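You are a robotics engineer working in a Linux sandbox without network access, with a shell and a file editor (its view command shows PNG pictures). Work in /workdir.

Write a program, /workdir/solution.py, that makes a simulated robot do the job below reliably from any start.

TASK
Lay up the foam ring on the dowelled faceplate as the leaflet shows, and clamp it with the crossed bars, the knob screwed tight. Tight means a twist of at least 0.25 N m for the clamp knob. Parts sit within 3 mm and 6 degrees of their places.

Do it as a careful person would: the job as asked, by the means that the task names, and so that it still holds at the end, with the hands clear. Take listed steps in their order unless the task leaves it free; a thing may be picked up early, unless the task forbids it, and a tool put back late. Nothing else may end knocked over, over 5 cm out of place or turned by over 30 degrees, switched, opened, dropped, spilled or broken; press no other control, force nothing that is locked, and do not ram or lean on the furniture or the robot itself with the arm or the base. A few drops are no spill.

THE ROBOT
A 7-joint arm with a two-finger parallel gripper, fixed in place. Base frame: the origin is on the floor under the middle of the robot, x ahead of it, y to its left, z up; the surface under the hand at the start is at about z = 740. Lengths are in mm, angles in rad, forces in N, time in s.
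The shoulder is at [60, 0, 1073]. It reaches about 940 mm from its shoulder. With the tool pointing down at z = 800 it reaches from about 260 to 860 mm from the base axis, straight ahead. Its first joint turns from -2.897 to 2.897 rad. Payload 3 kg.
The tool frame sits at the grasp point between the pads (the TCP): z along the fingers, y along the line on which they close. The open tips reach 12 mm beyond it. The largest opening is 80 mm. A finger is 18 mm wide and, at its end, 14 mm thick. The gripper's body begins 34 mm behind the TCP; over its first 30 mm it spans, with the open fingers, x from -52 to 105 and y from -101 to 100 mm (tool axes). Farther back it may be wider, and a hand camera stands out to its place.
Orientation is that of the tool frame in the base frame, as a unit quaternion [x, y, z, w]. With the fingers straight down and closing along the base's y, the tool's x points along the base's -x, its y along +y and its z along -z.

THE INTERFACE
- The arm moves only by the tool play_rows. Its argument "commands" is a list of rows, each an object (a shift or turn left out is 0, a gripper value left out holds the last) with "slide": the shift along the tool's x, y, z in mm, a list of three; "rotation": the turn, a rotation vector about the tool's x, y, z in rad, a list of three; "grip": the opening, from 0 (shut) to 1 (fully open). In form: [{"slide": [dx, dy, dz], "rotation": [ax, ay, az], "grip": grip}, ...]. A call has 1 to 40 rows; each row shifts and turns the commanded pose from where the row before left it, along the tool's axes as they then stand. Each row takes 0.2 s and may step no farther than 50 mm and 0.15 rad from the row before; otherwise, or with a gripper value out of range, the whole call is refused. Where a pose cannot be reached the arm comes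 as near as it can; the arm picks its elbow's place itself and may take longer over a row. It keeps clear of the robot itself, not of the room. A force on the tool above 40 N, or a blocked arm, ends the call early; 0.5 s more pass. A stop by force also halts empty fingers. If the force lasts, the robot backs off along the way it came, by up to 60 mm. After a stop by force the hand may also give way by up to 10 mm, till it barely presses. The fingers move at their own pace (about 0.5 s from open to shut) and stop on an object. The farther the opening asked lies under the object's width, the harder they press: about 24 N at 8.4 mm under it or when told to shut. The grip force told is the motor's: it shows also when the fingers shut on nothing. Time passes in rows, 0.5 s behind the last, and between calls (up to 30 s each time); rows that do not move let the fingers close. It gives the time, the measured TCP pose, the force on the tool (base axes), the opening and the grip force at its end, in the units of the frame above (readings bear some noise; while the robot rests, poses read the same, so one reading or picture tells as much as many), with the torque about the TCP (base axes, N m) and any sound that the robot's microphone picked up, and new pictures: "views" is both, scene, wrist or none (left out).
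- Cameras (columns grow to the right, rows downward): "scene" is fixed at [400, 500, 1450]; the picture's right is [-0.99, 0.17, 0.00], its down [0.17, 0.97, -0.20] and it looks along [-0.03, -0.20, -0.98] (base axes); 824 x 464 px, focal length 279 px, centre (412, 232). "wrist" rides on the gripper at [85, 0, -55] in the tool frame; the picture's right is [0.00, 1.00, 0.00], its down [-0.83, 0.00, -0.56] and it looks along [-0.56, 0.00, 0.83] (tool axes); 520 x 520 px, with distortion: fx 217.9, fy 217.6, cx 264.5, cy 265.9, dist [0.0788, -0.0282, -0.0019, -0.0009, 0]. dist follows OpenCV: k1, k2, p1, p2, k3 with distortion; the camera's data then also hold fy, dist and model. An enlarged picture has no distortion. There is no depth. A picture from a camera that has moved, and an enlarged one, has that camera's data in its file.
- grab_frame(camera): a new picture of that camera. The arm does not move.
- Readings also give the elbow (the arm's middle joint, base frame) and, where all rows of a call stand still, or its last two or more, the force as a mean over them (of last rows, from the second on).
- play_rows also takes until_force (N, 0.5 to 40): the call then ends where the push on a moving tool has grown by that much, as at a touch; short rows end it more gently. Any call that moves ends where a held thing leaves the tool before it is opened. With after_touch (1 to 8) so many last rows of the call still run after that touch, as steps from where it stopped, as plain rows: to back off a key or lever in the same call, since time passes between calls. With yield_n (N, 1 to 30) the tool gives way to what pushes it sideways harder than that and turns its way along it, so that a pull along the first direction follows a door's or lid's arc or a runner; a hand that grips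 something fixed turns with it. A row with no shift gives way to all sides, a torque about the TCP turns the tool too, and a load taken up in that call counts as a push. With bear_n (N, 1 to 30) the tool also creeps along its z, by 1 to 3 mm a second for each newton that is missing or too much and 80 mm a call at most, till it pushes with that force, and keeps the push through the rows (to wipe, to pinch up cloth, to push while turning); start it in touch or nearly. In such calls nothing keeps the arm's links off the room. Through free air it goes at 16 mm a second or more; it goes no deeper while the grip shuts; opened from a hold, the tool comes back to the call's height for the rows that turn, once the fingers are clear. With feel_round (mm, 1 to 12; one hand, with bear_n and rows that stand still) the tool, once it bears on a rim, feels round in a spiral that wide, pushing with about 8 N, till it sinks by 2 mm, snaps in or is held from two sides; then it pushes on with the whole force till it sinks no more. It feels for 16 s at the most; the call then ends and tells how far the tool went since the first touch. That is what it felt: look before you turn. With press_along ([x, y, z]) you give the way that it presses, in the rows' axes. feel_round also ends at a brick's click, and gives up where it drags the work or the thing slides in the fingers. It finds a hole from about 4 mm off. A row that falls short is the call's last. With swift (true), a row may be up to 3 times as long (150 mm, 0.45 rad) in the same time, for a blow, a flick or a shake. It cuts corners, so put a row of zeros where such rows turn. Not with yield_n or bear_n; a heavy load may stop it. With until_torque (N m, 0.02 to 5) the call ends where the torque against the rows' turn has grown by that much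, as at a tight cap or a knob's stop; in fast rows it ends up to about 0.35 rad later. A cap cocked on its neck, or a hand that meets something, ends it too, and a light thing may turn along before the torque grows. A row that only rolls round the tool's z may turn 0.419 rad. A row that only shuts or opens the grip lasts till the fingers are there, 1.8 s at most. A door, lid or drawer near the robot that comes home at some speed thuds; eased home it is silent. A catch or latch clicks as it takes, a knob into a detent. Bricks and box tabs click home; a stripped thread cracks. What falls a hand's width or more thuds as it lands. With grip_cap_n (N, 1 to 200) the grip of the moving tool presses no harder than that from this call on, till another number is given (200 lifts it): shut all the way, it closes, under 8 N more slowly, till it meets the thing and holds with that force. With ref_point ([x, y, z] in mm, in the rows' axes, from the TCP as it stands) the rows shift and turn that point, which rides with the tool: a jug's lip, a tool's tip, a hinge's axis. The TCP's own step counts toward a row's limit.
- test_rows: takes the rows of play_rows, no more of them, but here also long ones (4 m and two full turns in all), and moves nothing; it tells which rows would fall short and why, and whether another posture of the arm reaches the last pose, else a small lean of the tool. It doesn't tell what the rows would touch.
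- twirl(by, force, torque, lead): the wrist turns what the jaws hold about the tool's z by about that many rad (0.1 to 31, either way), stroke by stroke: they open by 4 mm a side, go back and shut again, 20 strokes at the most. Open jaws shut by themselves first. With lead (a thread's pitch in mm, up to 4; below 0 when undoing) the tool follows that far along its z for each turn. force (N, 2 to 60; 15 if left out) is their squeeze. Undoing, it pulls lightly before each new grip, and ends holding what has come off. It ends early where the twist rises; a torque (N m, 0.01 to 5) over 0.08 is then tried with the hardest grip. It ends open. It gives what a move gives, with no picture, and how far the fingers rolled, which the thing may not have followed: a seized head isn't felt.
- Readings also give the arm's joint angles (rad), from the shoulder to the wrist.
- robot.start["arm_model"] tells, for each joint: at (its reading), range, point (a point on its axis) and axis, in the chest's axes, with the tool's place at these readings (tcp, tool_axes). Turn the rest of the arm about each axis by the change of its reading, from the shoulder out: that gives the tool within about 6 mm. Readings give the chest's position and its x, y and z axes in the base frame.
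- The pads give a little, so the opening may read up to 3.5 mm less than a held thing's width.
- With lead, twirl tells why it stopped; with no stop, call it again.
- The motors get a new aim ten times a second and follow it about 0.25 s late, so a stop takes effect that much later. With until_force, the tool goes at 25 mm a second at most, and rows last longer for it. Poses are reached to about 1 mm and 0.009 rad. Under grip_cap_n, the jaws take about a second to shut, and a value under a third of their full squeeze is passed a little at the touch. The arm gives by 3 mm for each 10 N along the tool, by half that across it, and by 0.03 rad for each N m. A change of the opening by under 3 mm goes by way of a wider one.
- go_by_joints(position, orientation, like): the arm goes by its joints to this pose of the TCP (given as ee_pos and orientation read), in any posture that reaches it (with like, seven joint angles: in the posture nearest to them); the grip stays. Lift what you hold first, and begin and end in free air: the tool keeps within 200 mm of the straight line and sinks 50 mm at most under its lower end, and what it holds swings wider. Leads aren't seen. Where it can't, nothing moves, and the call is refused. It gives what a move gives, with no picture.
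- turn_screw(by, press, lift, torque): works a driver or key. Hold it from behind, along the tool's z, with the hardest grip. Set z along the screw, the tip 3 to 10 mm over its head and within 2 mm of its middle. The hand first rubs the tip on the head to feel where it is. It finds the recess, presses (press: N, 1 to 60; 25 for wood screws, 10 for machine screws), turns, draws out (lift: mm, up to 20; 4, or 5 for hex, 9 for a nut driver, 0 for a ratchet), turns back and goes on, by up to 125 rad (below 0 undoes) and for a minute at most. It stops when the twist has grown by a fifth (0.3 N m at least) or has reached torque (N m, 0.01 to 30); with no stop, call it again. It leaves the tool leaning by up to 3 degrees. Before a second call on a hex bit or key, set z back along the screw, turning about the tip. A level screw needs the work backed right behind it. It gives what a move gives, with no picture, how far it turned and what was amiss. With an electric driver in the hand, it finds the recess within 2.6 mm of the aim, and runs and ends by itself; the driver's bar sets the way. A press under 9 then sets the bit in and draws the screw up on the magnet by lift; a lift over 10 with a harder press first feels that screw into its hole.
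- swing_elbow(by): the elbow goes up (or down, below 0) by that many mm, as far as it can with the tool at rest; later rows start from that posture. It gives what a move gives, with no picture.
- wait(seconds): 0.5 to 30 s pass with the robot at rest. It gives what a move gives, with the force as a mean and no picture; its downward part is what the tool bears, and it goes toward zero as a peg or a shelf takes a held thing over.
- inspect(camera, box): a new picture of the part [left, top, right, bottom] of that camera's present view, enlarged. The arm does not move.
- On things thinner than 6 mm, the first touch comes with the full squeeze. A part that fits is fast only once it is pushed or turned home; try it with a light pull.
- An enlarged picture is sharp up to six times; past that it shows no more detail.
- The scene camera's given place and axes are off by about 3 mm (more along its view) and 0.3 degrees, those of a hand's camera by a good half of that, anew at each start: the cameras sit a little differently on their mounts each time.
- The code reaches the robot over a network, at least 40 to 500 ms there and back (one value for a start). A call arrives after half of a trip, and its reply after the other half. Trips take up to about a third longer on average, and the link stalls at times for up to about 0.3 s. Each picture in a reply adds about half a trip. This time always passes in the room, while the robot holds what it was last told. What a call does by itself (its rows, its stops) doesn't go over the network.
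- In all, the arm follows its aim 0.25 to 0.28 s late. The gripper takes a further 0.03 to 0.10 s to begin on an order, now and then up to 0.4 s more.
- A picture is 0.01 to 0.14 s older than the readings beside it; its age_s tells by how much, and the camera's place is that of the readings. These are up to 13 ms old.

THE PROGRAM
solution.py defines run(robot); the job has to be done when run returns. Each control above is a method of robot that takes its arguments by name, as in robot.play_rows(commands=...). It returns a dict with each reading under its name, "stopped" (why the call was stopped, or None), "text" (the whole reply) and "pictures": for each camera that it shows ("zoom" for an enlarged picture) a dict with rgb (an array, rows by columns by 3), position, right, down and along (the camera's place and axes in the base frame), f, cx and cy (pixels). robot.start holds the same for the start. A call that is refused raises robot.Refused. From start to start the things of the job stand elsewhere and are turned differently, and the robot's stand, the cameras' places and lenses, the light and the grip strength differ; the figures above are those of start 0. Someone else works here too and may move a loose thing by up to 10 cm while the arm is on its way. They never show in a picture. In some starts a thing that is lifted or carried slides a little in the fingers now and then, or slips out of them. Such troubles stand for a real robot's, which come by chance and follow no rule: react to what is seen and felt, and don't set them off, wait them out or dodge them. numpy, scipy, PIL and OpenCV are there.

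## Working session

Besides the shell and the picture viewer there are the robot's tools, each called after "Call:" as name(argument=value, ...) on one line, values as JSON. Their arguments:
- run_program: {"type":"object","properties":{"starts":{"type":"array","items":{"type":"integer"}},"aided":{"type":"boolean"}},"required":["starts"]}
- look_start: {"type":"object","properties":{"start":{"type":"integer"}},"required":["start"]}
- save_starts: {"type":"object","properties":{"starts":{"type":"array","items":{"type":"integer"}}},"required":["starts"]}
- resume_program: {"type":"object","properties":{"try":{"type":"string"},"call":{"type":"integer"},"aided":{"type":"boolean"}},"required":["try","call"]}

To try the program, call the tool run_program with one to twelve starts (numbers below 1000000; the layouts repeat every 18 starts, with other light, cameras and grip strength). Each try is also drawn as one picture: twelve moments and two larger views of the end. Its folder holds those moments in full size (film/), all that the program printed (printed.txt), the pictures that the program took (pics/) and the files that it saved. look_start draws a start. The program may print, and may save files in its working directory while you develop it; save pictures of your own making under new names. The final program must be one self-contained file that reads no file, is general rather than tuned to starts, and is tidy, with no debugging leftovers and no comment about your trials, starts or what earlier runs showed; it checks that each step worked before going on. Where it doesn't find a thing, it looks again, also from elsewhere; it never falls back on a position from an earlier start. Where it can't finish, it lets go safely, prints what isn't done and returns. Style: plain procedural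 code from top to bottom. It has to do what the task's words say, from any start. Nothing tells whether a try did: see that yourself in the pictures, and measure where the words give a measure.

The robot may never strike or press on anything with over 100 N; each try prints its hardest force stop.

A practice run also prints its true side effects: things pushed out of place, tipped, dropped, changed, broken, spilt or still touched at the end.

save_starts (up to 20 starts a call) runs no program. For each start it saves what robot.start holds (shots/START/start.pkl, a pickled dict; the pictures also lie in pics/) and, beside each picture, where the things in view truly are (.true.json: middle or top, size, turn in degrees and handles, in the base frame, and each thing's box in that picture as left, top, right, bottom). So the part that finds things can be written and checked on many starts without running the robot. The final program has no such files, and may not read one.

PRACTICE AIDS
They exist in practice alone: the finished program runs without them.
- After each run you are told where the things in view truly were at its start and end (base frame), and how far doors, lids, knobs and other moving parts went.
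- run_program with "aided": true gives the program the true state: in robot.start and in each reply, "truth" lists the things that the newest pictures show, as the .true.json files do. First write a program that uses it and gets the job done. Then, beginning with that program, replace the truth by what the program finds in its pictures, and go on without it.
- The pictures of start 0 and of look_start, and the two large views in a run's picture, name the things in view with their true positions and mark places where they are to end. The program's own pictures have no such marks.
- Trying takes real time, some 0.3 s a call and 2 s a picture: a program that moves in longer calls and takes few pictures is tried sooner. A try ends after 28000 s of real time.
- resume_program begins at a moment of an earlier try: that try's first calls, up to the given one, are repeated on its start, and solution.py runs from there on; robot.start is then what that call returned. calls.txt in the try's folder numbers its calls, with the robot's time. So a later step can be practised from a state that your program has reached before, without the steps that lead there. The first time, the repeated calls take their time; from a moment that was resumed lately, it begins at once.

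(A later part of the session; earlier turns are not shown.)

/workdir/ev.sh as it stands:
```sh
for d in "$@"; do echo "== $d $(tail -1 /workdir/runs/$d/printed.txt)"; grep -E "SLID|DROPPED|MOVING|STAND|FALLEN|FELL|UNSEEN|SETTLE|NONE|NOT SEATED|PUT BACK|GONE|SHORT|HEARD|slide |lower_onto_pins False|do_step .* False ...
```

Call:
run_program(starts=[108,109,110,111,112,113,114,115,116])

```text
start 108: the program ran to its end; ended at 425 s after 200 calls; force stops 0; side effects: none; picture: runs/033_start108/film.png
truly, at the start (base frame, mm): green foam segment middle [352.0, 443.0, 752.0], turned 0.0 degrees; green foam segment middle [553.0, 540.0, 752.0], turned -1.0 degrees; green foam segment middle [310.0, -194.0, 752.0], turned 85.0 degrees; green foam segment middle [538.0, 75.0, 752.0], turned -179.0 degrees; cream foam segment middle [350.0, 530.0, 752.0], turned 2.0 degrees; cream foam segment middle [559.0, 643.0, 752.0], turned -13.0 degrees; cream foam segment middle [361.0, 90.0, 752.0], turned 179.0 degrees; cream foam segment middle [535.0, -10.0, 752.0], turned 179.0 degrees; pink foam segment middle [367.0, 639.0, 752.0], turned -17.0 degrees; pink foam segment middle [530.0, 436.0, 752.0], turned 3.0 degrees; pink foam segment middle [369.0, -9.0, 752.0], turned 176.0 degrees; pink foam segment middle [449.0, -88.0, 752.0], turned 178.0 degrees; centre prop middle [673.0, 355.0, 777.0], turned -169.0 degrees; plain clamp bar middle [414.0, 787.0, 750.0], turned -176.0 degrees; blue clamp bar middle [573.0, -245.0, 750.0], turned -82.0 degrees; thick washer middle [584.0, 148.0, 745.0], turned -115.0 degrees
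truly, at the end (base frame, mm): green foam segment middle [366.0, 205.0, 775.0], turned 136.0 degrees; green foam segment middle [474.0, 206.0, 796.0], turned -135.0 degrees; green foam segment middle [475.0, 315.0, 774.0], turned -45.0 degrees; green foam segment middle [365.0, 314.0, 774.0], turned 45.0 degrees; cream foam segment middle [350.0, 530.0, 752.0], turned 2.0 degrees; cream foam segment middle [559.0, 643.0, 752.0], turned -13.0 degrees; cream foam segment middle [361.0, 90.0, 752.0], turned 179.0 degrees; cream foam segment middle [535.0, -10.0, 752.0], turned 179.0 degrees; pink foam segment middle [367.0, 639.0, 752.0], turned -17.0 degrees; pink foam segment middle [530.0, 436.0, 752.0], turned 3.0 degrees; pink foam segment middle [369.0, -9.0, 752.0], turned 176.0 degrees; pink foam segment middle [449.0, -88.0, 752.0], turned 178.0 degrees; centre prop middle [420.0, 260.0, 799.0], turned -80.0 degrees; plain clamp bar middle [414.0, 787.0, 750.0], turned -176.0 degrees; blue clamp bar middle [573.0, -245.0, 750.0], turned -82.0 degrees; thick washer middle [584.0, 148.0, 745.0], turned -115.0 degrees
Not done: green, cream, cream, cream, cream, pink, pink, pink, pink, plain, blue, washer, knob
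cpu 29 views 46 placed 4

start 109: the program ran to its end; ended at 814 s after 407 calls; force stops 0; side effects: none; picture: runs/033_start109/film.png
truly, at the start (base frame, mm): green foam segment middle [172.0, 521.0, 752.0], turned 57.0 degrees; green foam segment middle [265.0, 745.0, 752.0], turned 41.0 degrees; green foam segment middle [573.0, 154.0, 752.0], turned -138.0 degrees; green foam segment middle [581.0, 401.0, 752.0], turned -136.0 degrees; cream foam segment middle [120.0, 608.0, 752.0], turned 44.0 degrees; cream foam segment middle [148.0, 790.0, 752.0], turned -112.0 degrees; cream foam segment middle [445.0, 279.0, 752.0], turned -144.0 degrees; cream foam segment middle [684.0, 342.0, 752.0], turned 74.0 degrees; pink foam segment middle [27.0, 639.0, 752.0], turned 50.0 degrees; pink foam segment middle [323.0, 658.0, 752.0], turned 48.0 degrees; pink foam segment middle [495.0, 198.0, 752.0], turned -135.0 degrees; pink foam segment middle [797.0, 113.0, 752.0], turned 43.0 degrees; centre prop middle [494.0, 632.0, 777.0], turned 64.0 degrees; plain clamp bar middle [-75.0, 762.0, 750.0], turned -71.0 degrees; blue clamp bar middle [682.0, 152.0, 750.0], turned 45.0 degrees; thick washer middle [449.0, 581.0, 745.0], turned -96.0 degrees
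truly, at the end (base frame, mm): green foam segment middle [284.0, 445.0, 774.0], turned 91.0 degrees; green foam segment middle [360.0, 522.0, 774.0], turned 0.0 degrees; green foam segment middle [437.0, 446.0, 774.0], turned -90.0 degrees; green foam segment middle [361.0, 369.0, 774.0], turned -180.0 degrees; cream foam segment middle [413.0, 392.0, 799.0], turned -135.0 degrees; cream foam segment middle [307.0, 499.0, 799.0], turned 45.0 degrees; cream foam segment middle [308.0, 392.0, 799.0], turned 135.0 degrees; cream foam segment middle [414.0, 499.0, 799.0], turned -45.0 degrees; pink foam segment middle [287.0, 446.0, 824.0], turned 90.0 degrees; pink foam segment middle [360.0, 373.0, 824.0], turned 180.0 degrees; pink foam segment middle [433.0, 445.0, 824.0], turned -90.0 degrees; pink foam segment middle [361.0, 518.0, 824.0], turned 0.0 degrees; plain clamp bar middle [360.0, 446.0, 847.0], turned -45.0 degrees; blue clamp bar middle [360.0, 445.0, 847.0], turned 45.0 degrees; thick washer middle [361.0, 445.0, 862.0], turned 128.0 degrees; clamp knob middle [361.0, 445.0, 881.0], turned -81.0 degrees
The ring is laid up and clamped tight.
cpu 48 views 85 placed 17

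start 110: the program ran to its end; ended at 783 s after 396 calls; force stops 0; side effects: none; picture: runs/033_start110/film.png
truly, at the start (base frame, mm): green foam segment middle [598.0, 43.0, 752.0], turned -47.0 degrees; green foam segment middle [800.0, -58.0, 752.0], turned -46.0 degrees; green foam segment middle [234.0, -383.0, 752.0], turned 134.0 degrees; green foam segment middle [454.0, -353.0, 752.0], turned 134.0 degrees; cream foam segment middle [655.0, 124.0, 752.0], turned -44.0 degrees; cream foam segment middle [846.0, 30.0, 752.0], turned 140.0 degrees; cream foam segment middle [340.0, -222.0, 752.0], turned 132.0 degrees; cream foam segment middle [397.0, -418.0, 752.0], turned 135.0 degrees; pink foam segment middle [884.0, 257.0, 752.0], turned 140.0 degrees; pink foam segment middle [729.0, -126.0, 752.0], turned -47.0 degrees; pink foam segment middle [277.0, -288.0, 752.0], turned 136.0 degrees; pink foam segment middle [341.0, -621.0, 752.0], turned 19.0 degrees; centre prop middle [671.0, -287.0, 777.0], turned -141.0 degrees; plain clamp bar middle [842.0, 139.0, 750.0], turned -44.0 degrees; blue clamp bar middle [110.0, -474.0, 750.0], turned 95.0 degrees; thick washer middle [486.0, -531.0, 745.0], turned 17.0 degrees
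truly, at the end (base frame, mm): green foam segment middle [440.0, -149.0, 774.0], turned 90.0 degrees; green foam segment middle [517.0, -71.0, 774.0], turned 0.0 degrees; green foam segment middle [516.0, -226.0, 774.0], turned -180.0 degrees; green foam segment middle [593.0, -149.0, 774.0], turned -90.0 degrees; cream foam segment middle [569.0, -96.0, 799.0], turned -45.0 degrees; cream foam segment middle [464.0, -95.0, 799.0], turned 45.0 degrees; cream foam segment middle [569.0, -202.0, 799.0], turned -135.0 degrees; cream foam segment middle [464.0, -202.0, 799.0], turned 135.0 degrees; pink foam segment middle [590.0, -149.0, 824.0], turned -90.0 degrees; pink foam segment middle [517.0, -76.0, 824.0], turned 0.0 degrees; pink foam segment middle [516.0, -222.0, 824.0], turned -180.0 degrees; pink foam segment middle [443.0, -149.0, 824.0], turned 90.0 degrees; centre prop middle [516.0, -149.0, 799.0], turned -95.0 degrees; plain clamp bar middle [516.0, -149.0, 847.0], turned -135.0 degrees; blue clamp bar middle [515.0, -149.0, 847.0], turned -45.0 degrees; thick washer middle [516.0, -149.0, 862.0], turned 62.0 degrees
The ring is laid up and clamped tight.
cpu 34 views 81 placed 17

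start 111: the program ran to its end; ended at 999 s after 472 calls; force stops 0; side effects: none; picture: runs/033_start111/film.png
truly, at the start (base frame, mm): green foam segment middle [295.0, 503.0, 752.0], turned -2.0 degrees; green foam segment middle [480.0, 577.0, 752.0], turned 1.0 degrees; green foam segment middle [393.0, -212.0, 752.0], turned 155.0 degrees; green foam segment middle [519.0, 126.0, 752.0], turned 178.0 degrees; cream foam segment middle [292.0, 618.0, 752.0], turned -19.0 degrees; cream foam segment middle [485.0, 662.0, 752.0], turned -2.0 degrees; cream foam segment middle [315.0, 136.0, 752.0], turned -174.0 degrees; cream foam segment middle [525.0, 35.0, 752.0], turned 0.0 degrees; pink foam segment middle [343.0, 819.0, 752.0], turned 2.0 degrees; pink foam segment middle [496.0, 487.0, 752.0], turned -5.0 degrees; pink foam segment middle [308.0, 17.0, 752.0], turned 158.0 degrees; pink foam segment middle [537.0, -50.0, 752.0], turned -174.0 degrees; centre prop middle [605.0, 492.0, 777.0], turned -3.0 degrees; plain clamp bar middle [473.0, 727.0, 750.0], turned -1.0 degrees; blue clamp bar middle [336.0, -113.0, 750.0], turned 0.0 degrees; thick washer middle [575.0, 381.0, 745.0], turned -171.0 degrees
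truly, at the end (base frame, mm): green foam segment middle [425.0, 364.0, 774.0], turned -46.0 degrees; green foam segment middle [315.0, 364.0, 774.0], turned 45.0 degrees; green foam segment middle [424.0, 255.0, 774.0], turned -135.0 degrees; green foam segment middle [315.0, 255.0, 774.0], turned 136.0 degrees; cream foam segment middle [370.0, 235.0, 799.0], turned 179.0 degrees; cream foam segment middle [294.0, 310.0, 799.0], turned 90.0 degrees; cream foam segment middle [369.0, 385.0, 799.0], turned 0.0 degrees; cream foam segment middle [445.0, 309.0, 799.0], turned -90.0 degrees; pink foam segment middle [318.0, 362.0, 824.0], turned 45.0 degrees; pink foam segment middle [318.0, 259.0, 824.0], turned 134.0 degrees; pink foam segment middle [421.0, 258.0, 824.0], turned -135.0 degrees; pink foam segment middle [422.0, 361.0, 824.0], turned -45.0 degrees; centre prop middle [369.0, 309.0, 799.0], turned 87.0 degrees; plain clamp bar middle [370.0, 310.0, 847.0], turned -90.0 degrees; blue clamp bar middle [370.0, 309.0, 847.0], turned 0.0 degrees; thick washer middle [369.0, 310.0, 862.0], turned -35.0 degrees
The ring is laid up and clamped tight.
cpu 95 views 97 placed 17

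start 112: the program ran to its end; ended at 937 s after 417 calls; force stops 0; side effects: none; picture: runs/033_start112/film.png
truly, at the start (base frame, mm): green foam segment middle [399.0, 451.0, 752.0], turned -3.0 degrees; green foam segment middle [650.0, 545.0, 752.0], turned 13.0 degrees; green foam segment middle [400.0, -94.0, 752.0], turned -179.0 degrees; green foam segment middle [590.0, 42.0, 752.0], turned 178.0 degrees; cream foam segment middle [417.0, 538.0, 752.0], turned 0.0 degrees; cream foam segment middle [656.0, 651.0, 752.0], turned -4.0 degrees; cream foam segment middle [392.0, 83.0, 752.0], turned 178.0 degrees; cream foam segment middle [589.0, -41.0, 752.0], turned 178.0 degrees; pink foam segment middle [455.0, 636.0, 752.0], turned 5.0 degrees; pink foam segment middle [585.0, 433.0, 752.0], turned 3.0 degrees; pink foam segment middle [415.0, -13.0, 752.0], turned -177.0 degrees; pink foam segment middle [595.0, -172.0, 752.0], turned -95.0 degrees; centre prop middle [661.0, 237.0, 777.0], turned -92.0 degrees; plain clamp bar middle [421.0, 726.0, 750.0], turned -166.0 degrees; blue clamp bar middle [425.0, -240.0, 750.0], turned 75.0 degrees; thick washer middle [712.0, 93.0, 745.0], turned -18.0 degrees
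truly, at the end (base frame, mm): green foam segment middle [524.0, 314.0, 774.0], turned -45.0 degrees; green foam segment middle [524.0, 206.0, 774.0], turned -135.0 degrees; green foam segment middle [416.0, 206.0, 774.0], turned 135.0 degrees; green foam segment middle [416.0, 314.0, 774.0], turned 45.0 degrees; cream foam segment middle [470.0, 184.0, 799.0], turned -180.0 degrees; cream foam segment middle [545.0, 261.0, 799.0], turned -91.0 degrees; cream foam segment middle [396.0, 260.0, 799.0], turned 90.0 degrees; cream foam segment middle [470.0, 335.0, 799.0], turned -1.0 degrees; pink foam segment middle [419.0, 312.0, 824.0], turned 45.0 degrees; pink foam segment middle [418.0, 208.0, 824.0], turned 135.0 degrees; pink foam segment middle [522.0, 208.0, 824.0], turned -135.0 degrees; pink foam segment middle [521.0, 312.0, 824.0], turned -45.0 degrees; centre prop middle [470.0, 259.0, 799.0], turned -46.0 degrees; plain clamp bar middle [470.0, 259.0, 847.0], turned 90.0 degrees; blue clamp bar middle [469.0, 260.0, 847.0], turned 0.0 degrees; thick washer middle [471.0, 260.0, 862.0], turned 73.0 degrees
The ring is laid up and clamped tight.
cpu 48 views 83 placed 17

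start 113: the program ran to its end; ended at 804 s after 410 calls; force stops 0; side effects: none; picture: runs/033_start113/film.png
truly, at the start (base frame, mm): green foam segment middle [413.0, 376.0, 752.0], turned 0.0 degrees; green foam segment middle [594.0, 497.0, 752.0], turned 0.0 degrees; green foam segment middle [479.0, -168.0, 752.0], turned 15.0 degrees; green foam segment middle [591.0, 24.0, 752.0], turned 180.0 degrees; cream foam segment middle [402.0, 491.0, 752.0], turned -174.0 degrees; cream foam segment middle [653.0, 588.0, 752.0], turned 6.0 degrees; cream foam segment middle [395.0, 29.0, 752.0], turned 179.0 degrees; cream foam segment middle [588.0, -65.0, 752.0], turned 177.0 degrees; pink foam segment middle [460.0, 727.0, 752.0], turned -161.0 degrees; pink foam segment middle [582.0, 401.0, 752.0], turned -3.0 degrees; pink foam segment middle [415.0, -59.0, 752.0], turned 175.0 degrees; pink foam segment middle [755.0, -73.0, 752.0], turned 17.0 degrees; centre prop middle [703.0, 213.0, 777.0], turned 162.0 degrees; plain clamp bar middle [419.0, 633.0, 750.0], turned 4.0 degrees; blue clamp bar middle [528.0, -285.0, 750.0], turned 163.0 degrees; thick washer middle [711.0, 105.0, 745.0], turned -112.0 degrees
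truly, at the end (base frame, mm): green foam segment middle [415.0, 264.0, 774.0], turned 45.0 degrees; green foam segment middle [525.0, 156.0, 774.0], turned -135.0 degrees; green foam segment middle [415.0, 155.0, 774.0], turned 135.0 degrees; cream foam segment middle [470.0, 285.0, 799.0], turned -1.0 degrees; cream foam segment middle [395.0, 210.0, 799.0], turned 90.0 degrees; cream foam segment middle [545.0, 210.0, 799.0], turned -90.0 degrees; cream foam segment middle [469.0, 135.0, 799.0], turned 180.0 degrees; pink foam segment middle [418.0, 262.0, 824.0], turned 45.0 degrees; pink foam segment middle [521.0, 261.0, 824.0], turned -45.0 degrees; pink foam segment middle [521.0, 159.0, 824.0], turned -135.0 degrees; pink foam segment middle [418.0, 158.0, 824.0], turned 135.0 degrees; centre prop middle [470.0, 210.0, 799.0], turned -109.0 degrees; plain clamp bar middle [470.0, 210.0, 847.0], turned 90.0 degrees; blue clamp bar middle [470.0, 210.0, 847.0], turned 180.0 degrees; thick washer middle [469.0, 210.0, 862.0], turned -19.0 degrees; clamp knob middle [470.0, 210.0, 881.0], turned 35.0 degrees
The ring is laid up and clamped tight.
cpu 32 views 81 placed 17

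start 114: the program ran to its end; ended at 1106 s after 572 calls; force stops 0; side effects: none; picture: runs/033_start114/film.png
truly, at the start (base frame, mm): green foam segment middle [525.0, 28.0, 752.0], turned -54.0 degrees; green foam segment middle [889.0, 153.0, 752.0], turned 162.0 degrees; green foam segment middle [200.0, -440.0, 752.0], turned -41.0 degrees; green foam segment middle [409.0, -384.0, 752.0], turned 133.0 degrees; cream foam segment middle [587.0, 92.0, 752.0], turned -43.0 degrees; cream foam segment middle [693.0, -22.0, 752.0], turned -138.0 degrees; cream foam segment middle [248.0, -217.0, 752.0], turned 150.0 degrees; cream foam segment middle [322.0, -424.0, 752.0], turned 143.0 degrees; pink foam segment middle [647.0, 149.0, 752.0], turned -45.0 degrees; pink foam segment middle [730.0, -131.0, 752.0], turned -150.0 degrees; pink foam segment middle [95.0, -304.0, 752.0], turned 41.0 degrees; pink foam segment middle [422.0, -581.0, 752.0], turned 54.0 degrees; centre prop middle [542.0, -306.0, 777.0], turned 137.0 degrees; plain clamp bar middle [771.0, 131.0, 750.0], turned -43.0 degrees; blue clamp bar middle [74.0, -511.0, 750.0], turned 169.0 degrees; thick washer middle [619.0, -242.0, 745.0], turned -20.0 degrees
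truly, at the end (base frame, mm): green foam segment middle [369.0, -148.0, 774.0], turned 90.0 degrees; green foam segment middle [445.0, -71.0, 774.0], turned 0.0 degrees; green foam segment middle [446.0, -226.0, 774.0], turned 180.0 degrees; green foam segment middle [523.0, -148.0, 774.0], turned -90.0 degrees; cream foam segment middle [392.0, -95.0, 799.0], turned 45.0 degrees; cream foam segment middle [392.0, -201.0, 799.0], turned 135.0 degrees; cream foam segment middle [498.0, -201.0, 799.0], turned -135.0 degrees; cream foam segment middle [499.0, -96.0, 799.0], turned -45.0 degrees; pink foam segment middle [372.0, -148.0, 824.0], turned 90.0 degrees; pink foam segment middle [446.0, -222.0, 824.0], turned -180.0 degrees; pink foam segment middle [445.0, -75.0, 824.0], turned 0.0 degrees; pink foam segment middle [518.0, -149.0, 824.0], turned -90.0 degrees; centre prop middle [445.0, -148.0, 799.0], turned 92.0 degrees; plain clamp bar middle [446.0, -149.0, 847.0], turned -135.0 degrees; blue clamp bar middle [446.0, -149.0, 847.0], turned 135.0 degrees; thick washer middle [446.0, -148.0, 862.0], turned -20.0 degrees
The ring is laid up and clamped tight.
cpu 66 views 105 placed 17

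start 115: the program ran to its end; ended at 840 s after 409 calls; force stops 0; side effects: none; picture: runs/033_start115/film.png
truly, at the start (base frame, mm): green foam segment middle [326.0, 443.0, 752.0], turned 3.0 degrees; green foam segment middle [592.0, 545.0, 752.0], turned -16.0 degrees; green foam segment middle [363.0, -106.0, 752.0], turned 174.0 degrees; green foam segment middle [536.0, 78.0, 752.0], turned 173.0 degrees; cream foam segment middle [343.0, 530.0, 752.0], turned -1.0 degrees; cream foam segment middle [533.0, 694.0, 752.0], turned -10.0 degrees; cream foam segment middle [329.0, 77.0, 752.0], turned 180.0 degrees; cream foam segment middle [553.0, -12.0, 752.0], turned -177.0 degrees; pink foam segment middle [335.0, 643.0, 752.0], turned -30.0 degrees; pink foam segment middle [519.0, 440.0, 752.0], turned -7.0 degrees; pink foam segment middle [310.0, -9.0, 752.0], turned 2.0 degrees; pink foam segment middle [560.0, -134.0, 752.0], turned -160.0 degrees; centre prop middle [578.0, 233.0, 777.0], turned 5.0 degrees; plain clamp bar middle [360.0, 793.0, 750.0], turned -174.0 degrees; blue clamp bar middle [400.0, -248.0, 750.0], turned -10.0 degrees; thick washer middle [575.0, 299.0, 745.0], turned 86.0 degrees
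truly, at the end (base frame, mm): green foam segment middle [365.0, 205.0, 774.0], turned 135.0 degrees; green foam segment middle [365.0, 315.0, 774.0], turned 45.0 degrees; green foam segment middle [475.0, 314.0, 774.0], turned -44.0 degrees; green foam segment middle [474.0, 206.0, 774.0], turned -135.0 degrees; cream foam segment middle [345.0, 260.0, 799.0], turned 90.0 degrees; cream foam segment middle [420.0, 185.0, 799.0], turned -180.0 degrees; cream foam segment middle [496.0, 260.0, 799.0], turned -90.0 degrees; cream foam segment middle [420.0, 335.0, 799.0], turned 0.0 degrees; pink foam segment middle [472.0, 311.0, 824.0], turned -45.0 degrees; pink foam segment middle [368.0, 311.0, 824.0], turned 45.0 degrees; pink foam segment middle [368.0, 208.0, 824.0], turned 135.0 degrees; pink foam segment middle [471.0, 209.0, 824.0], turned -135.0 degrees; centre prop middle [420.0, 260.0, 799.0], turned 52.0 degrees; plain clamp bar middle [420.0, 259.0, 847.0], turned 90.0 degrees; blue clamp bar middle [420.0, 260.0, 847.0], turned 0.0 degrees; thick washer middle [420.0, 260.0, 862.0], turned -47.0 degrees
The ring is laid up and clamped tight.
cpu 32 views 81 placed 17

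start 116: the program ran to its end; ended at 911 s after 437 calls; force stops 0; side effects: none; picture: runs/033_start116/film.png
truly, at the start (base frame, mm): green foam segment middle [366.0, 483.0, 752.0], turned -3.0 degrees; green foam segment middle [560.0, 585.0, 752.0], turned 4.0 degrees; green foam segment middle [312.0, -139.0, 752.0], turned 114.0 degrees; green foam segment middle [514.0, 126.0, 752.0], turned 175.0 degrees; cream foam segment middle [350.0, 580.0, 752.0], turned 2.0 degrees; cream foam segment middle [570.0, 680.0, 752.0], turned 2.0 degrees; cream foam segment middle [325.0, 126.0, 752.0], turned -177.0 degrees; cream foam segment middle [553.0, 31.0, 752.0], turned -177.0 degrees; pink foam segment middle [346.0, 668.0, 752.0], turned -3.0 degrees; pink foam segment middle [551.0, 486.0, 752.0], turned 4.0 degrees; pink foam segment middle [325.0, 17.0, 752.0], turned -170.0 degrees; pink foam segment middle [581.0, -60.0, 752.0], turned -172.0 degrees; centre prop middle [590.0, 333.0, 777.0], turned -64.0 degrees; plain clamp bar middle [454.0, 788.0, 750.0], turned -13.0 degrees; blue clamp bar middle [460.0, -213.0, 750.0], turned -64.0 degrees; thick washer middle [640.0, 128.0, 745.0], turned 84.0 degrees
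truly, at the end (base frame, mm): green foam segment middle [365.0, 256.0, 774.0], turned 135.0 degrees; green foam segment middle [366.0, 364.0, 774.0], turned 45.0 degrees; green foam segment middle [474.0, 255.0, 774.0], turned -135.0 degrees; green foam segment middle [475.0, 365.0, 774.0], turned -45.0 degrees; cream foam segment middle [420.0, 385.0, 799.0], turned 0.0 degrees; cream foam segment middle [494.0, 310.0, 799.0], turned -90.0 degrees; cream foam segment middle [344.0, 310.0, 799.0], turned 90.0 degrees; cream foam segment middle [420.0, 235.0, 799.0], turned 179.0 degrees; pink foam segment middle [369.0, 258.0, 824.0], turned 135.0 degrees; pink foam segment middle [368.0, 362.0, 824.0], turned 45.0 degrees; pink foam segment middle [472.0, 258.0, 824.0], turned -135.0 degrees; pink foam segment middle [472.0, 362.0, 824.0], turned -45.0 degrees; centre prop middle [420.0, 310.0, 799.0], turned -18.0 degrees; plain clamp bar middle [421.0, 310.0, 847.0], turned -90.0 degrees; blue clamp bar middle [425.0, -217.0, 757.0], turned -48.0 degrees; thick washer middle [640.0, 128.0, 745.0], turned 84.0 degrees
Not done: blue, washer, knob
cpu 244 views 109 placed 14
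```

```bash
cd /workdir; N=12 bash ev.sh 033_start109 033_start110 033_start111 033_start112 033_start113 033_start114 033_start115; echo; awk '$1>=88' runs/033_start108/log.txt | grep -v "fit look_closely" | cut -c1-150 | head -80
```

```text
== 033_start109 cpu 48 views 85 placed 17
  48   99.9 follow SHORT z 935.5 err [0.11 2.97 1.28] rot [-3.29  5.41  1.92] F [-0.6, -0.6, -0.6] | stopped in row 4: the held thing left the tool; th
  53  107.0 fell_on_pins FELL False
  57  113.5 find_parts FALLEN green [(array([582.74, 398.81, 765.72]), 0.0, 1.0), (array([558.61, 140.95, 765.72]), 0.0, 0.94)]
  92  174.2 fit_held SLID green shift [ 1.4  -0.32 -0.03] turn [ 0.17 -0.73  2.42] met 1.00
 223  364.2 fit_held SLID cream shift [-1.08  0.99  5.14] turn [-0.1   0.12  1.07] met 0.72
 268  425.6 fit_held SLID pink shift [1.03 1.38 2.68] turn [ 0.01 -0.15 -0.04] met 0.98
== 033_start110 cpu 34 views 81 placed 17
 290  443.5 slide pink [-70.   0.   0.] lean 0.40
== 033_start111 cpu 95 views 97 placed 17
 108  190.5 follow SHORT z 933.0 err [ 1.59  0.35 -1.36] rot [-3.99 -0.23  0.01] F [-0.5, -0.6, -0.5] | stopped in row 4: the held thing left the tool; th
 113  199.7 fell_on_pins FELL False
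 117  205.8 find_parts FALLEN green [(array([285.49, 498.75, 765.86]), 0.0, 0.99)]
 150  289.4 fit_held SLID green shift [-0.21  0.12  4.65] turn [-0.17 -0.13 -0.06] met 0.94
 167  315.9 find_parts FALLEN cream [(array([292.64, 620.43, 765.86]), 0.0, 0.91), (array([484.39, 664.48, 765.86]), 0.0, 0.86)]
 167  315.9 look_closely GONE cream
 177  345.6 fit_held SLID cream shift [-0.49 -1.13 -0.13] turn [-0.16  4.87 -0.96] met 1.00
 210  396.2 seen_on_seat UNSEEN
 212  399.4 seen_on_seat UNSEEN
 214  404.8 seen_on_seat UNSEEN
 214  404.8 is_seated NOT SEATED
 223  431.3 settle SETTLE True
== 033_start112 cpu 48 views 83 placed 17
  49  113.1 find_parts FALLEN green [(array([727.34, 578.92, 765.24]), 0.0, 0.98), (array([399.24, 453.24, 765.24]), 0.0, 0.95)]
  49  113.1 look_closely GONE green
 214  425.4 slide cream [-70.71 -70.71   0.  ] lean 0.60
== 033_start113 cpu 32 views 81 placed 17
  73  144.2 fit_held SLID green shift [-0.38  0.76  0.55] turn [-0.45 -0.34  3.02] met 0.98
 240  390.9 fit_held SLID pink shift [0.29 0.5  0.11] turn [ 0.81  1.53 -1.94] met 0.99
 280  452.4 fit_held SLID pink shift [-0.58 -0.3   2.99] turn [-0.5  -0.12  0.1 ] met 0.98
== 033_start114 cpu 66 views 105 placed 17
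  47   97.5 lower_onto_pins False entry 950.2 z 870.9 err [-0.42 -0.4  43.15] rot [ 0.58 -1.51 -0.94] F [3.6, 0.7, -1.4]
 166  268.4 seen_on_seat UNSEEN
 169  276.0 seen_on_seat UNSEEN
 171  281.2 seen_on_seat UNSEEN
 171  281.2 is_seated NOT SEATED
 180  306.5 seen_on_seat UNSEEN
 182  310.4 seen_on_seat UNSEEN
 184  315.4 seen_on_seat UNSEEN
 184  315.4 is_seated NOT SEATED
 193  341.3 seen_on_seat UNSEEN
 195  345.1 seen_on_seat UNSEEN
 197  350.3 seen_on_seat UNSEEN
== 033_start115 cpu 32 views 81 placed 17
 315  512.6 slide plain [-17.22 -41.57   0.  ] lean 0.40

  88  174.9 creep True z 866.8 err [0.12 1.15 0.39] rot [-3.06  2.09 -3.45] F [-0.8, -1.1, -0.8]
  89  177.2 creep True z 851.8 err [-0.41 -0.08 -0.11] rot [ 3.25  1.63 -1.58] F [1.1, 3.9, -1.9]
  89  177.2 lower_onto_pins True entry 872.4 z 851.8 err [-0.98 -0.65 69.39] rot [ 3.25  1.63 -1.58] F [1.1, 3.9, -1.9]
  90  178.3 set_grip 54.5 -> 54.7
  93  180.8 VIEW 22 seen_on_seat
  93  180.8   fit plate_in_place plate met 0.86 [-0.14  0.22  0.  ] [ 0.    0.   -0.02] at [420.82 260.39 761.46]
  93  180.8   fit seen_on_seat green met 0.89 [-0.04  0.29  1.45] [ 1.01 -0.68  0.45] at [365.31 203.92 787.91]
  93  180.8 do_step green True ==========
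  96  186.8 VIEW 23 look_closely
  97  189.2 creep True z 785.3 err [ 0.5  -0.36  0.84] rot [ 1.35 -1.48  1.81] F [-0.4, -0.6, 0.1]
  98  191.3 creep True z 765.7 err [0.3  0.74 0.24] rot [ 1.35 -1.48  1.81] F [-0.4, 0.5, 0.1]
  99  192.6 creep True z 763.0 err [-0.    0.24  0.54] rot [-5.52  3.09 -9.49] F [-0.7, 0.7, 0.6]
 100  194.3 set_grip 0.0 -> 47.5
 101  194.3 VIEW 24 first_hold
 101  194.3   fit first_hold green met 1.00 [-0.39 -0.17 -0.  ] [ 0.    0.   -0.03] at [ 309.04 -194.04  765.46]
 101  194.3   fit fit_held green met 1.00 [ 0.02 -0.03 -0.1 ] [-0.08  0.15  0.03] at [ 309.02 -194.01  765.36]
 101  194.3 first_hold misjudged [-0.03  0.02  0.1 ]
 101  194.3 pick green True lean 0.00 turn 2.15 r 310
 104  202.5 VIEW 25 bring_onto_pins
 104  202.5   fit fit_held green met 0.27 [ 0.65 -0.56  0.33] [-1.65  1.1   0.49] at [478.07 315.1  894.47]
 104  202.5 fit_held SLID green shift [ 0.13  1.31 12.49] turn [-0.26  0.3  -0.03] met 0.97
 104  202.5   fit plate_in_place plate met 0.78 [-0.14 -0.14  0.  ] [0.   0.   0.16] at [420.82 260.03 761.46]
 106  206.7 VIEW 26 bring_onto_pins
 106  206.7   fit fit_held green met 0.96 [ 0.02 -0.25  0.11] [ 0.01 -0.04 -0.02] at [477.42 315.2  893.08]
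 106  206.7   fit plate_in_place plate met 0.83 [-0.37 -0.31  0.  ] [0.   0.   0.11] at [420.59 259.86 761.46]
 107  208.4 creep True z 895.7 err [ 0.61 -1.17  0.42] rot [1.15 1.39 1.22] F [-0.2, 0.4, -0.7]
 108  209.6 creep True z 890.9 err [ 0.21 -0.67 -0.38] rot [-0.71  2.16 -7.71] F [-0.4, 0.8, -0.8]
 109  210.5 creep True z 889.7 err [ 0.21 -0.37  0.42] rot [-3.78 -5.22  1.22] F [-0.1, -0.4, -0.8]
 110  211.4 creep True z 888.5 err [ 0.41 -0.57  0.02] rot [-0.7   2.16  1.22] F [0.3, 0.1, -0.9]
 111  212.4 creep True z 888.5 err [0.61 0.63 0.62] rot [-0.7   2.16  1.22] F [0.5, -0.4, -0.5]
 112  213.3 creep True z 888.6 err [0.61 0.63 0.12] rot [-0.7   2.16  1.22] F [-0.1, -0.8, 0.0]
 113  214.2 creep True z 887.1 err [-0.59  0.13 -0.78] rot [-0.7   2.16  1.22] F [-0.7, -0.1, -0.6]
 114  215.2 creep True z 888.1 err [ 0.01 -0.57 -0.38] rot [ 5.44 -9.08  1.21] F [-0.2, 0.1, -1.2]
 115  217.2 creep True z 880.5 err [-0.69  0.03  0.22] rot [ 2.21 -1.23 -5.09] F [-0.1, -0.3, -0.9]
 116  220.7 creep True z 852.0 err [-0.46 -0.34 -0.78] rot [-4.7   8.16 -3.24] F [-1.3, -2.4, -0.1]
 116  220.7 lower_onto_pins True entry 886.3 z 852.0 err [ 0.11  0.23 55.72] rot [-4.7   8.16 -3.24] F [-1.3, -2.4, -0.1]
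 117  221.8 set_grip 54.5 -> 54.3
 120  224.3 VIEW 27 seen_on_seat
 120  224.3   fit plate_in_place plate met 0.89 [-0.05  0.15  0.  ] [ 0.    0.   -0.01] at [420.91 260.32 761.46]
 120  224.3   fit seen_on_seat green met 0.91 [-0.26 -0.    0.78] [ 0.13  0.17 -0.28] at [476.66 316.06 787.24]
 120  224.3 do_step green True ==========
 123  234.2 VIEW 28 look_closely
 124  236.4 creep True z 784.0 err [-1.09  0.85 -0.46] rot [-5.98  2.05  2.03] F [0.2, -0.8, 0.3]
 125  238.5 creep True z 765.6 err [-0.39  0.05  0.14] rot [ 3.98 -2.04  2.03] F [-0.4, 0.4, 0.8]
 126  239.8 creep True z 762.6 err [0.01 0.35 0.14] rot [ 3.98 -2.04  2.03] F [-0.6, 0.2, -0.2]
 127  241.5 set_grip 0.0 -> 47.7
 128  241.5 VIEW 29 first_hold
 128  241.5   fit first_hold green met 0.97 [ 0.79  0.15 -0.  ] [-0.    0.    0.21] at [553.83 542.81 765.46]
 128  241.5   fit fit_held green met 0.97 [ 0.03  0.11 -0.19] [-0.05  0.12 -0.06] at [553.72 542.84 765.27]
 128  241.5 first_hold misjudged [-0.11 -0.03  0.19]
 128  241.5 pick green True lean 0.00 turn 2.29 r 738
 131  249.0 VIEW 30 bring_onto_pins
 131  249.0   fit fit_held green met 0.99 [0.4  0.86 0.58] [-0.1   0.4   0.26] at [479.12 205.13 892.33]
 131  249.0   fit plate_in_place plate met 0.76 [-0.43 -0.09  0.  ] [ 0.    0.   -0.01] at [420.53 260.08 761.46]
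 132  250.7 creep True z 881.8 err [-0.26  1.04 -0.15] rot [ 4.7   5.35 -3.75] F [0.0, 0.3, -0.2]
 133  251.8 creep True z 878.2 err [-0.36  1.34  0.25] rot [ 2.18 -4.33 -1.12] F [0.2, 0.8, -0.5]
 134  252.7 creep True z 876.0 err [ 0.04 -0.46  0.05] rot [ 2.2  -4.33 -3.73] F [-0.2, -0.4, 0.0]
 135  253.6 creep True z 875.8 err [-0.86 -0.56  0.65] rot [-5.66 -1.04  5.16] F [0.5, -0.5, 0.2]
 136  254.7 creep True z 874.4 err [-0.36  0.24 -0.15] rot [ 3.94  7.19 -3.76] F [0.5, -0.3, -0.2]
 137  257.2 creep False z 867.3 err [-0.26  0.54  0.35] rot [-3.04 -2.15 -1.14] F [-0.5, 0.5, 0.3]
 138  259.4 creep True z 852.8 err [-0.62 -0.   -0.65] rot [-0.87  3.08  3.31] F [-1.7, 0.5, -1.2]
 138  259.4 lower_onto_pins True entry 873.0 z 852.8 err [-0.06 -0.56 69.85] rot [-0.87  3.08  3.31] F [-1.7, 0.5, -1.2]
 139  260.5 set_grip 54.5 -> 54.6
 142  263.0 VIEW 31 seen_on_seat
 142  263.0   fit plate_in_place plate met 0.87 [-0.2  -0.12  0.  ] [ 0.  0. -0.] at [420.76 260.04 761.46]
 142  263.0   fit seen_on_seat green met 0.29 [-0.14  1.01 -2.86] [-0.13 -0.5   0.04] at [477.65 205.1  783.6 ]
 142  263.0 seen_on_seat UNSEEN
 145  267.3 VIEW 32 seen_on_seat
 145  267.3   fit plate_in_place plate met 0.86 [-0.15 -0.42  0.  ] [ 0.    0.   -0.07] at [420.81 259.74 761.46]
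 145  267.3   fit seen_on_seat green met 0.47 [-1.27  0.02  1.11] [ 1.42 -0.75  0.39] at [476.15 205.19 787.57]
 145  267.3 seen_on_seat UNSEEN
 147  272.6 VIEW 33 seen_on_seat
 147  272.6   fit plate_in_place plate met 0.88 [0.08 0.2  0.  ] [ 0.    0.   -0.07] at [421.04 260.36 761.46]
 147  272.6   fit seen_on_seat green met 0.23 [0.95 2.01 3.31] [ 0.67 -0.17 -0.08] at [479.12 205.03 789.77]
 147  272.6 seen_on_seat UNSEEN
 147  272.6 is_seated NOT SEATED
 149  281.2 creep False z 801.7 err [-0.68 -0.41  4.68] rot [-2.94  2.06 -1.28] F [0.8, -0.8, 0.4]
 153  295.4 creep False z 823.1 err [-0.3   0.35 26.08] rot [-3.03  1.98  1.47] F [-1.0, -0.6, 1.6]
 156  299.8 VIEW 34 seen_on_seat
 156  299.8   fit plate_in_place plate met 0.77 [-0.22 -0.13  0.  ] [0.   0.   0.01] at [420.74 260.03 761.46]
```

```bash
cd /workdir; ls; wc -l src/*; ls runs | tail -30
```

```text
ba.py
cal14.npy
devlib.py
ev.sh
layouts.pkl
layouts.py
lib.py
lib_old.py
lint.py
m1.py
m2.py
m3.py
mk.sh
mkdrop.sh
mkfirst.sh
mkres.sh
off.py
pics
resume.py
resumev.py
runs
shots
show.py
simplan.py
snip1.py
snip2.py
snip3.py
solution.py
src
src_bak1
src_bak2
src_bak3
src_bak4
src_bak5
start0
t1.py
t10.py
t11.py
t12.py
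t2.py
t3.py
t4.py
t5.py
t6.py
t7.py
t8.py
t9.py
tile.py
truth.py
vw.py
  364 src/a_kit.py
   89 src/b_arm.py
  400 src/c_vision.py
  147 src/d_plate.py
  146 src/debug.py
  223 src/e_plan.py
  447 src/f_act.py
   12 src/run_survey.py
 1828 total
026_start13
026_start15
026_start16
026_start9
027_start11
027_start13
027_start16
028_start10
028_start12
028_start17
028_start4
029_start10
030_start1
030_start10
030_start12
030_start4
031_start12
032_start1
032_start15
032_start2
032_start7
033_start108
033_start109
033_start110
033_start111
033_start112
033_start113
033_start114
033_start115
033_start116
```

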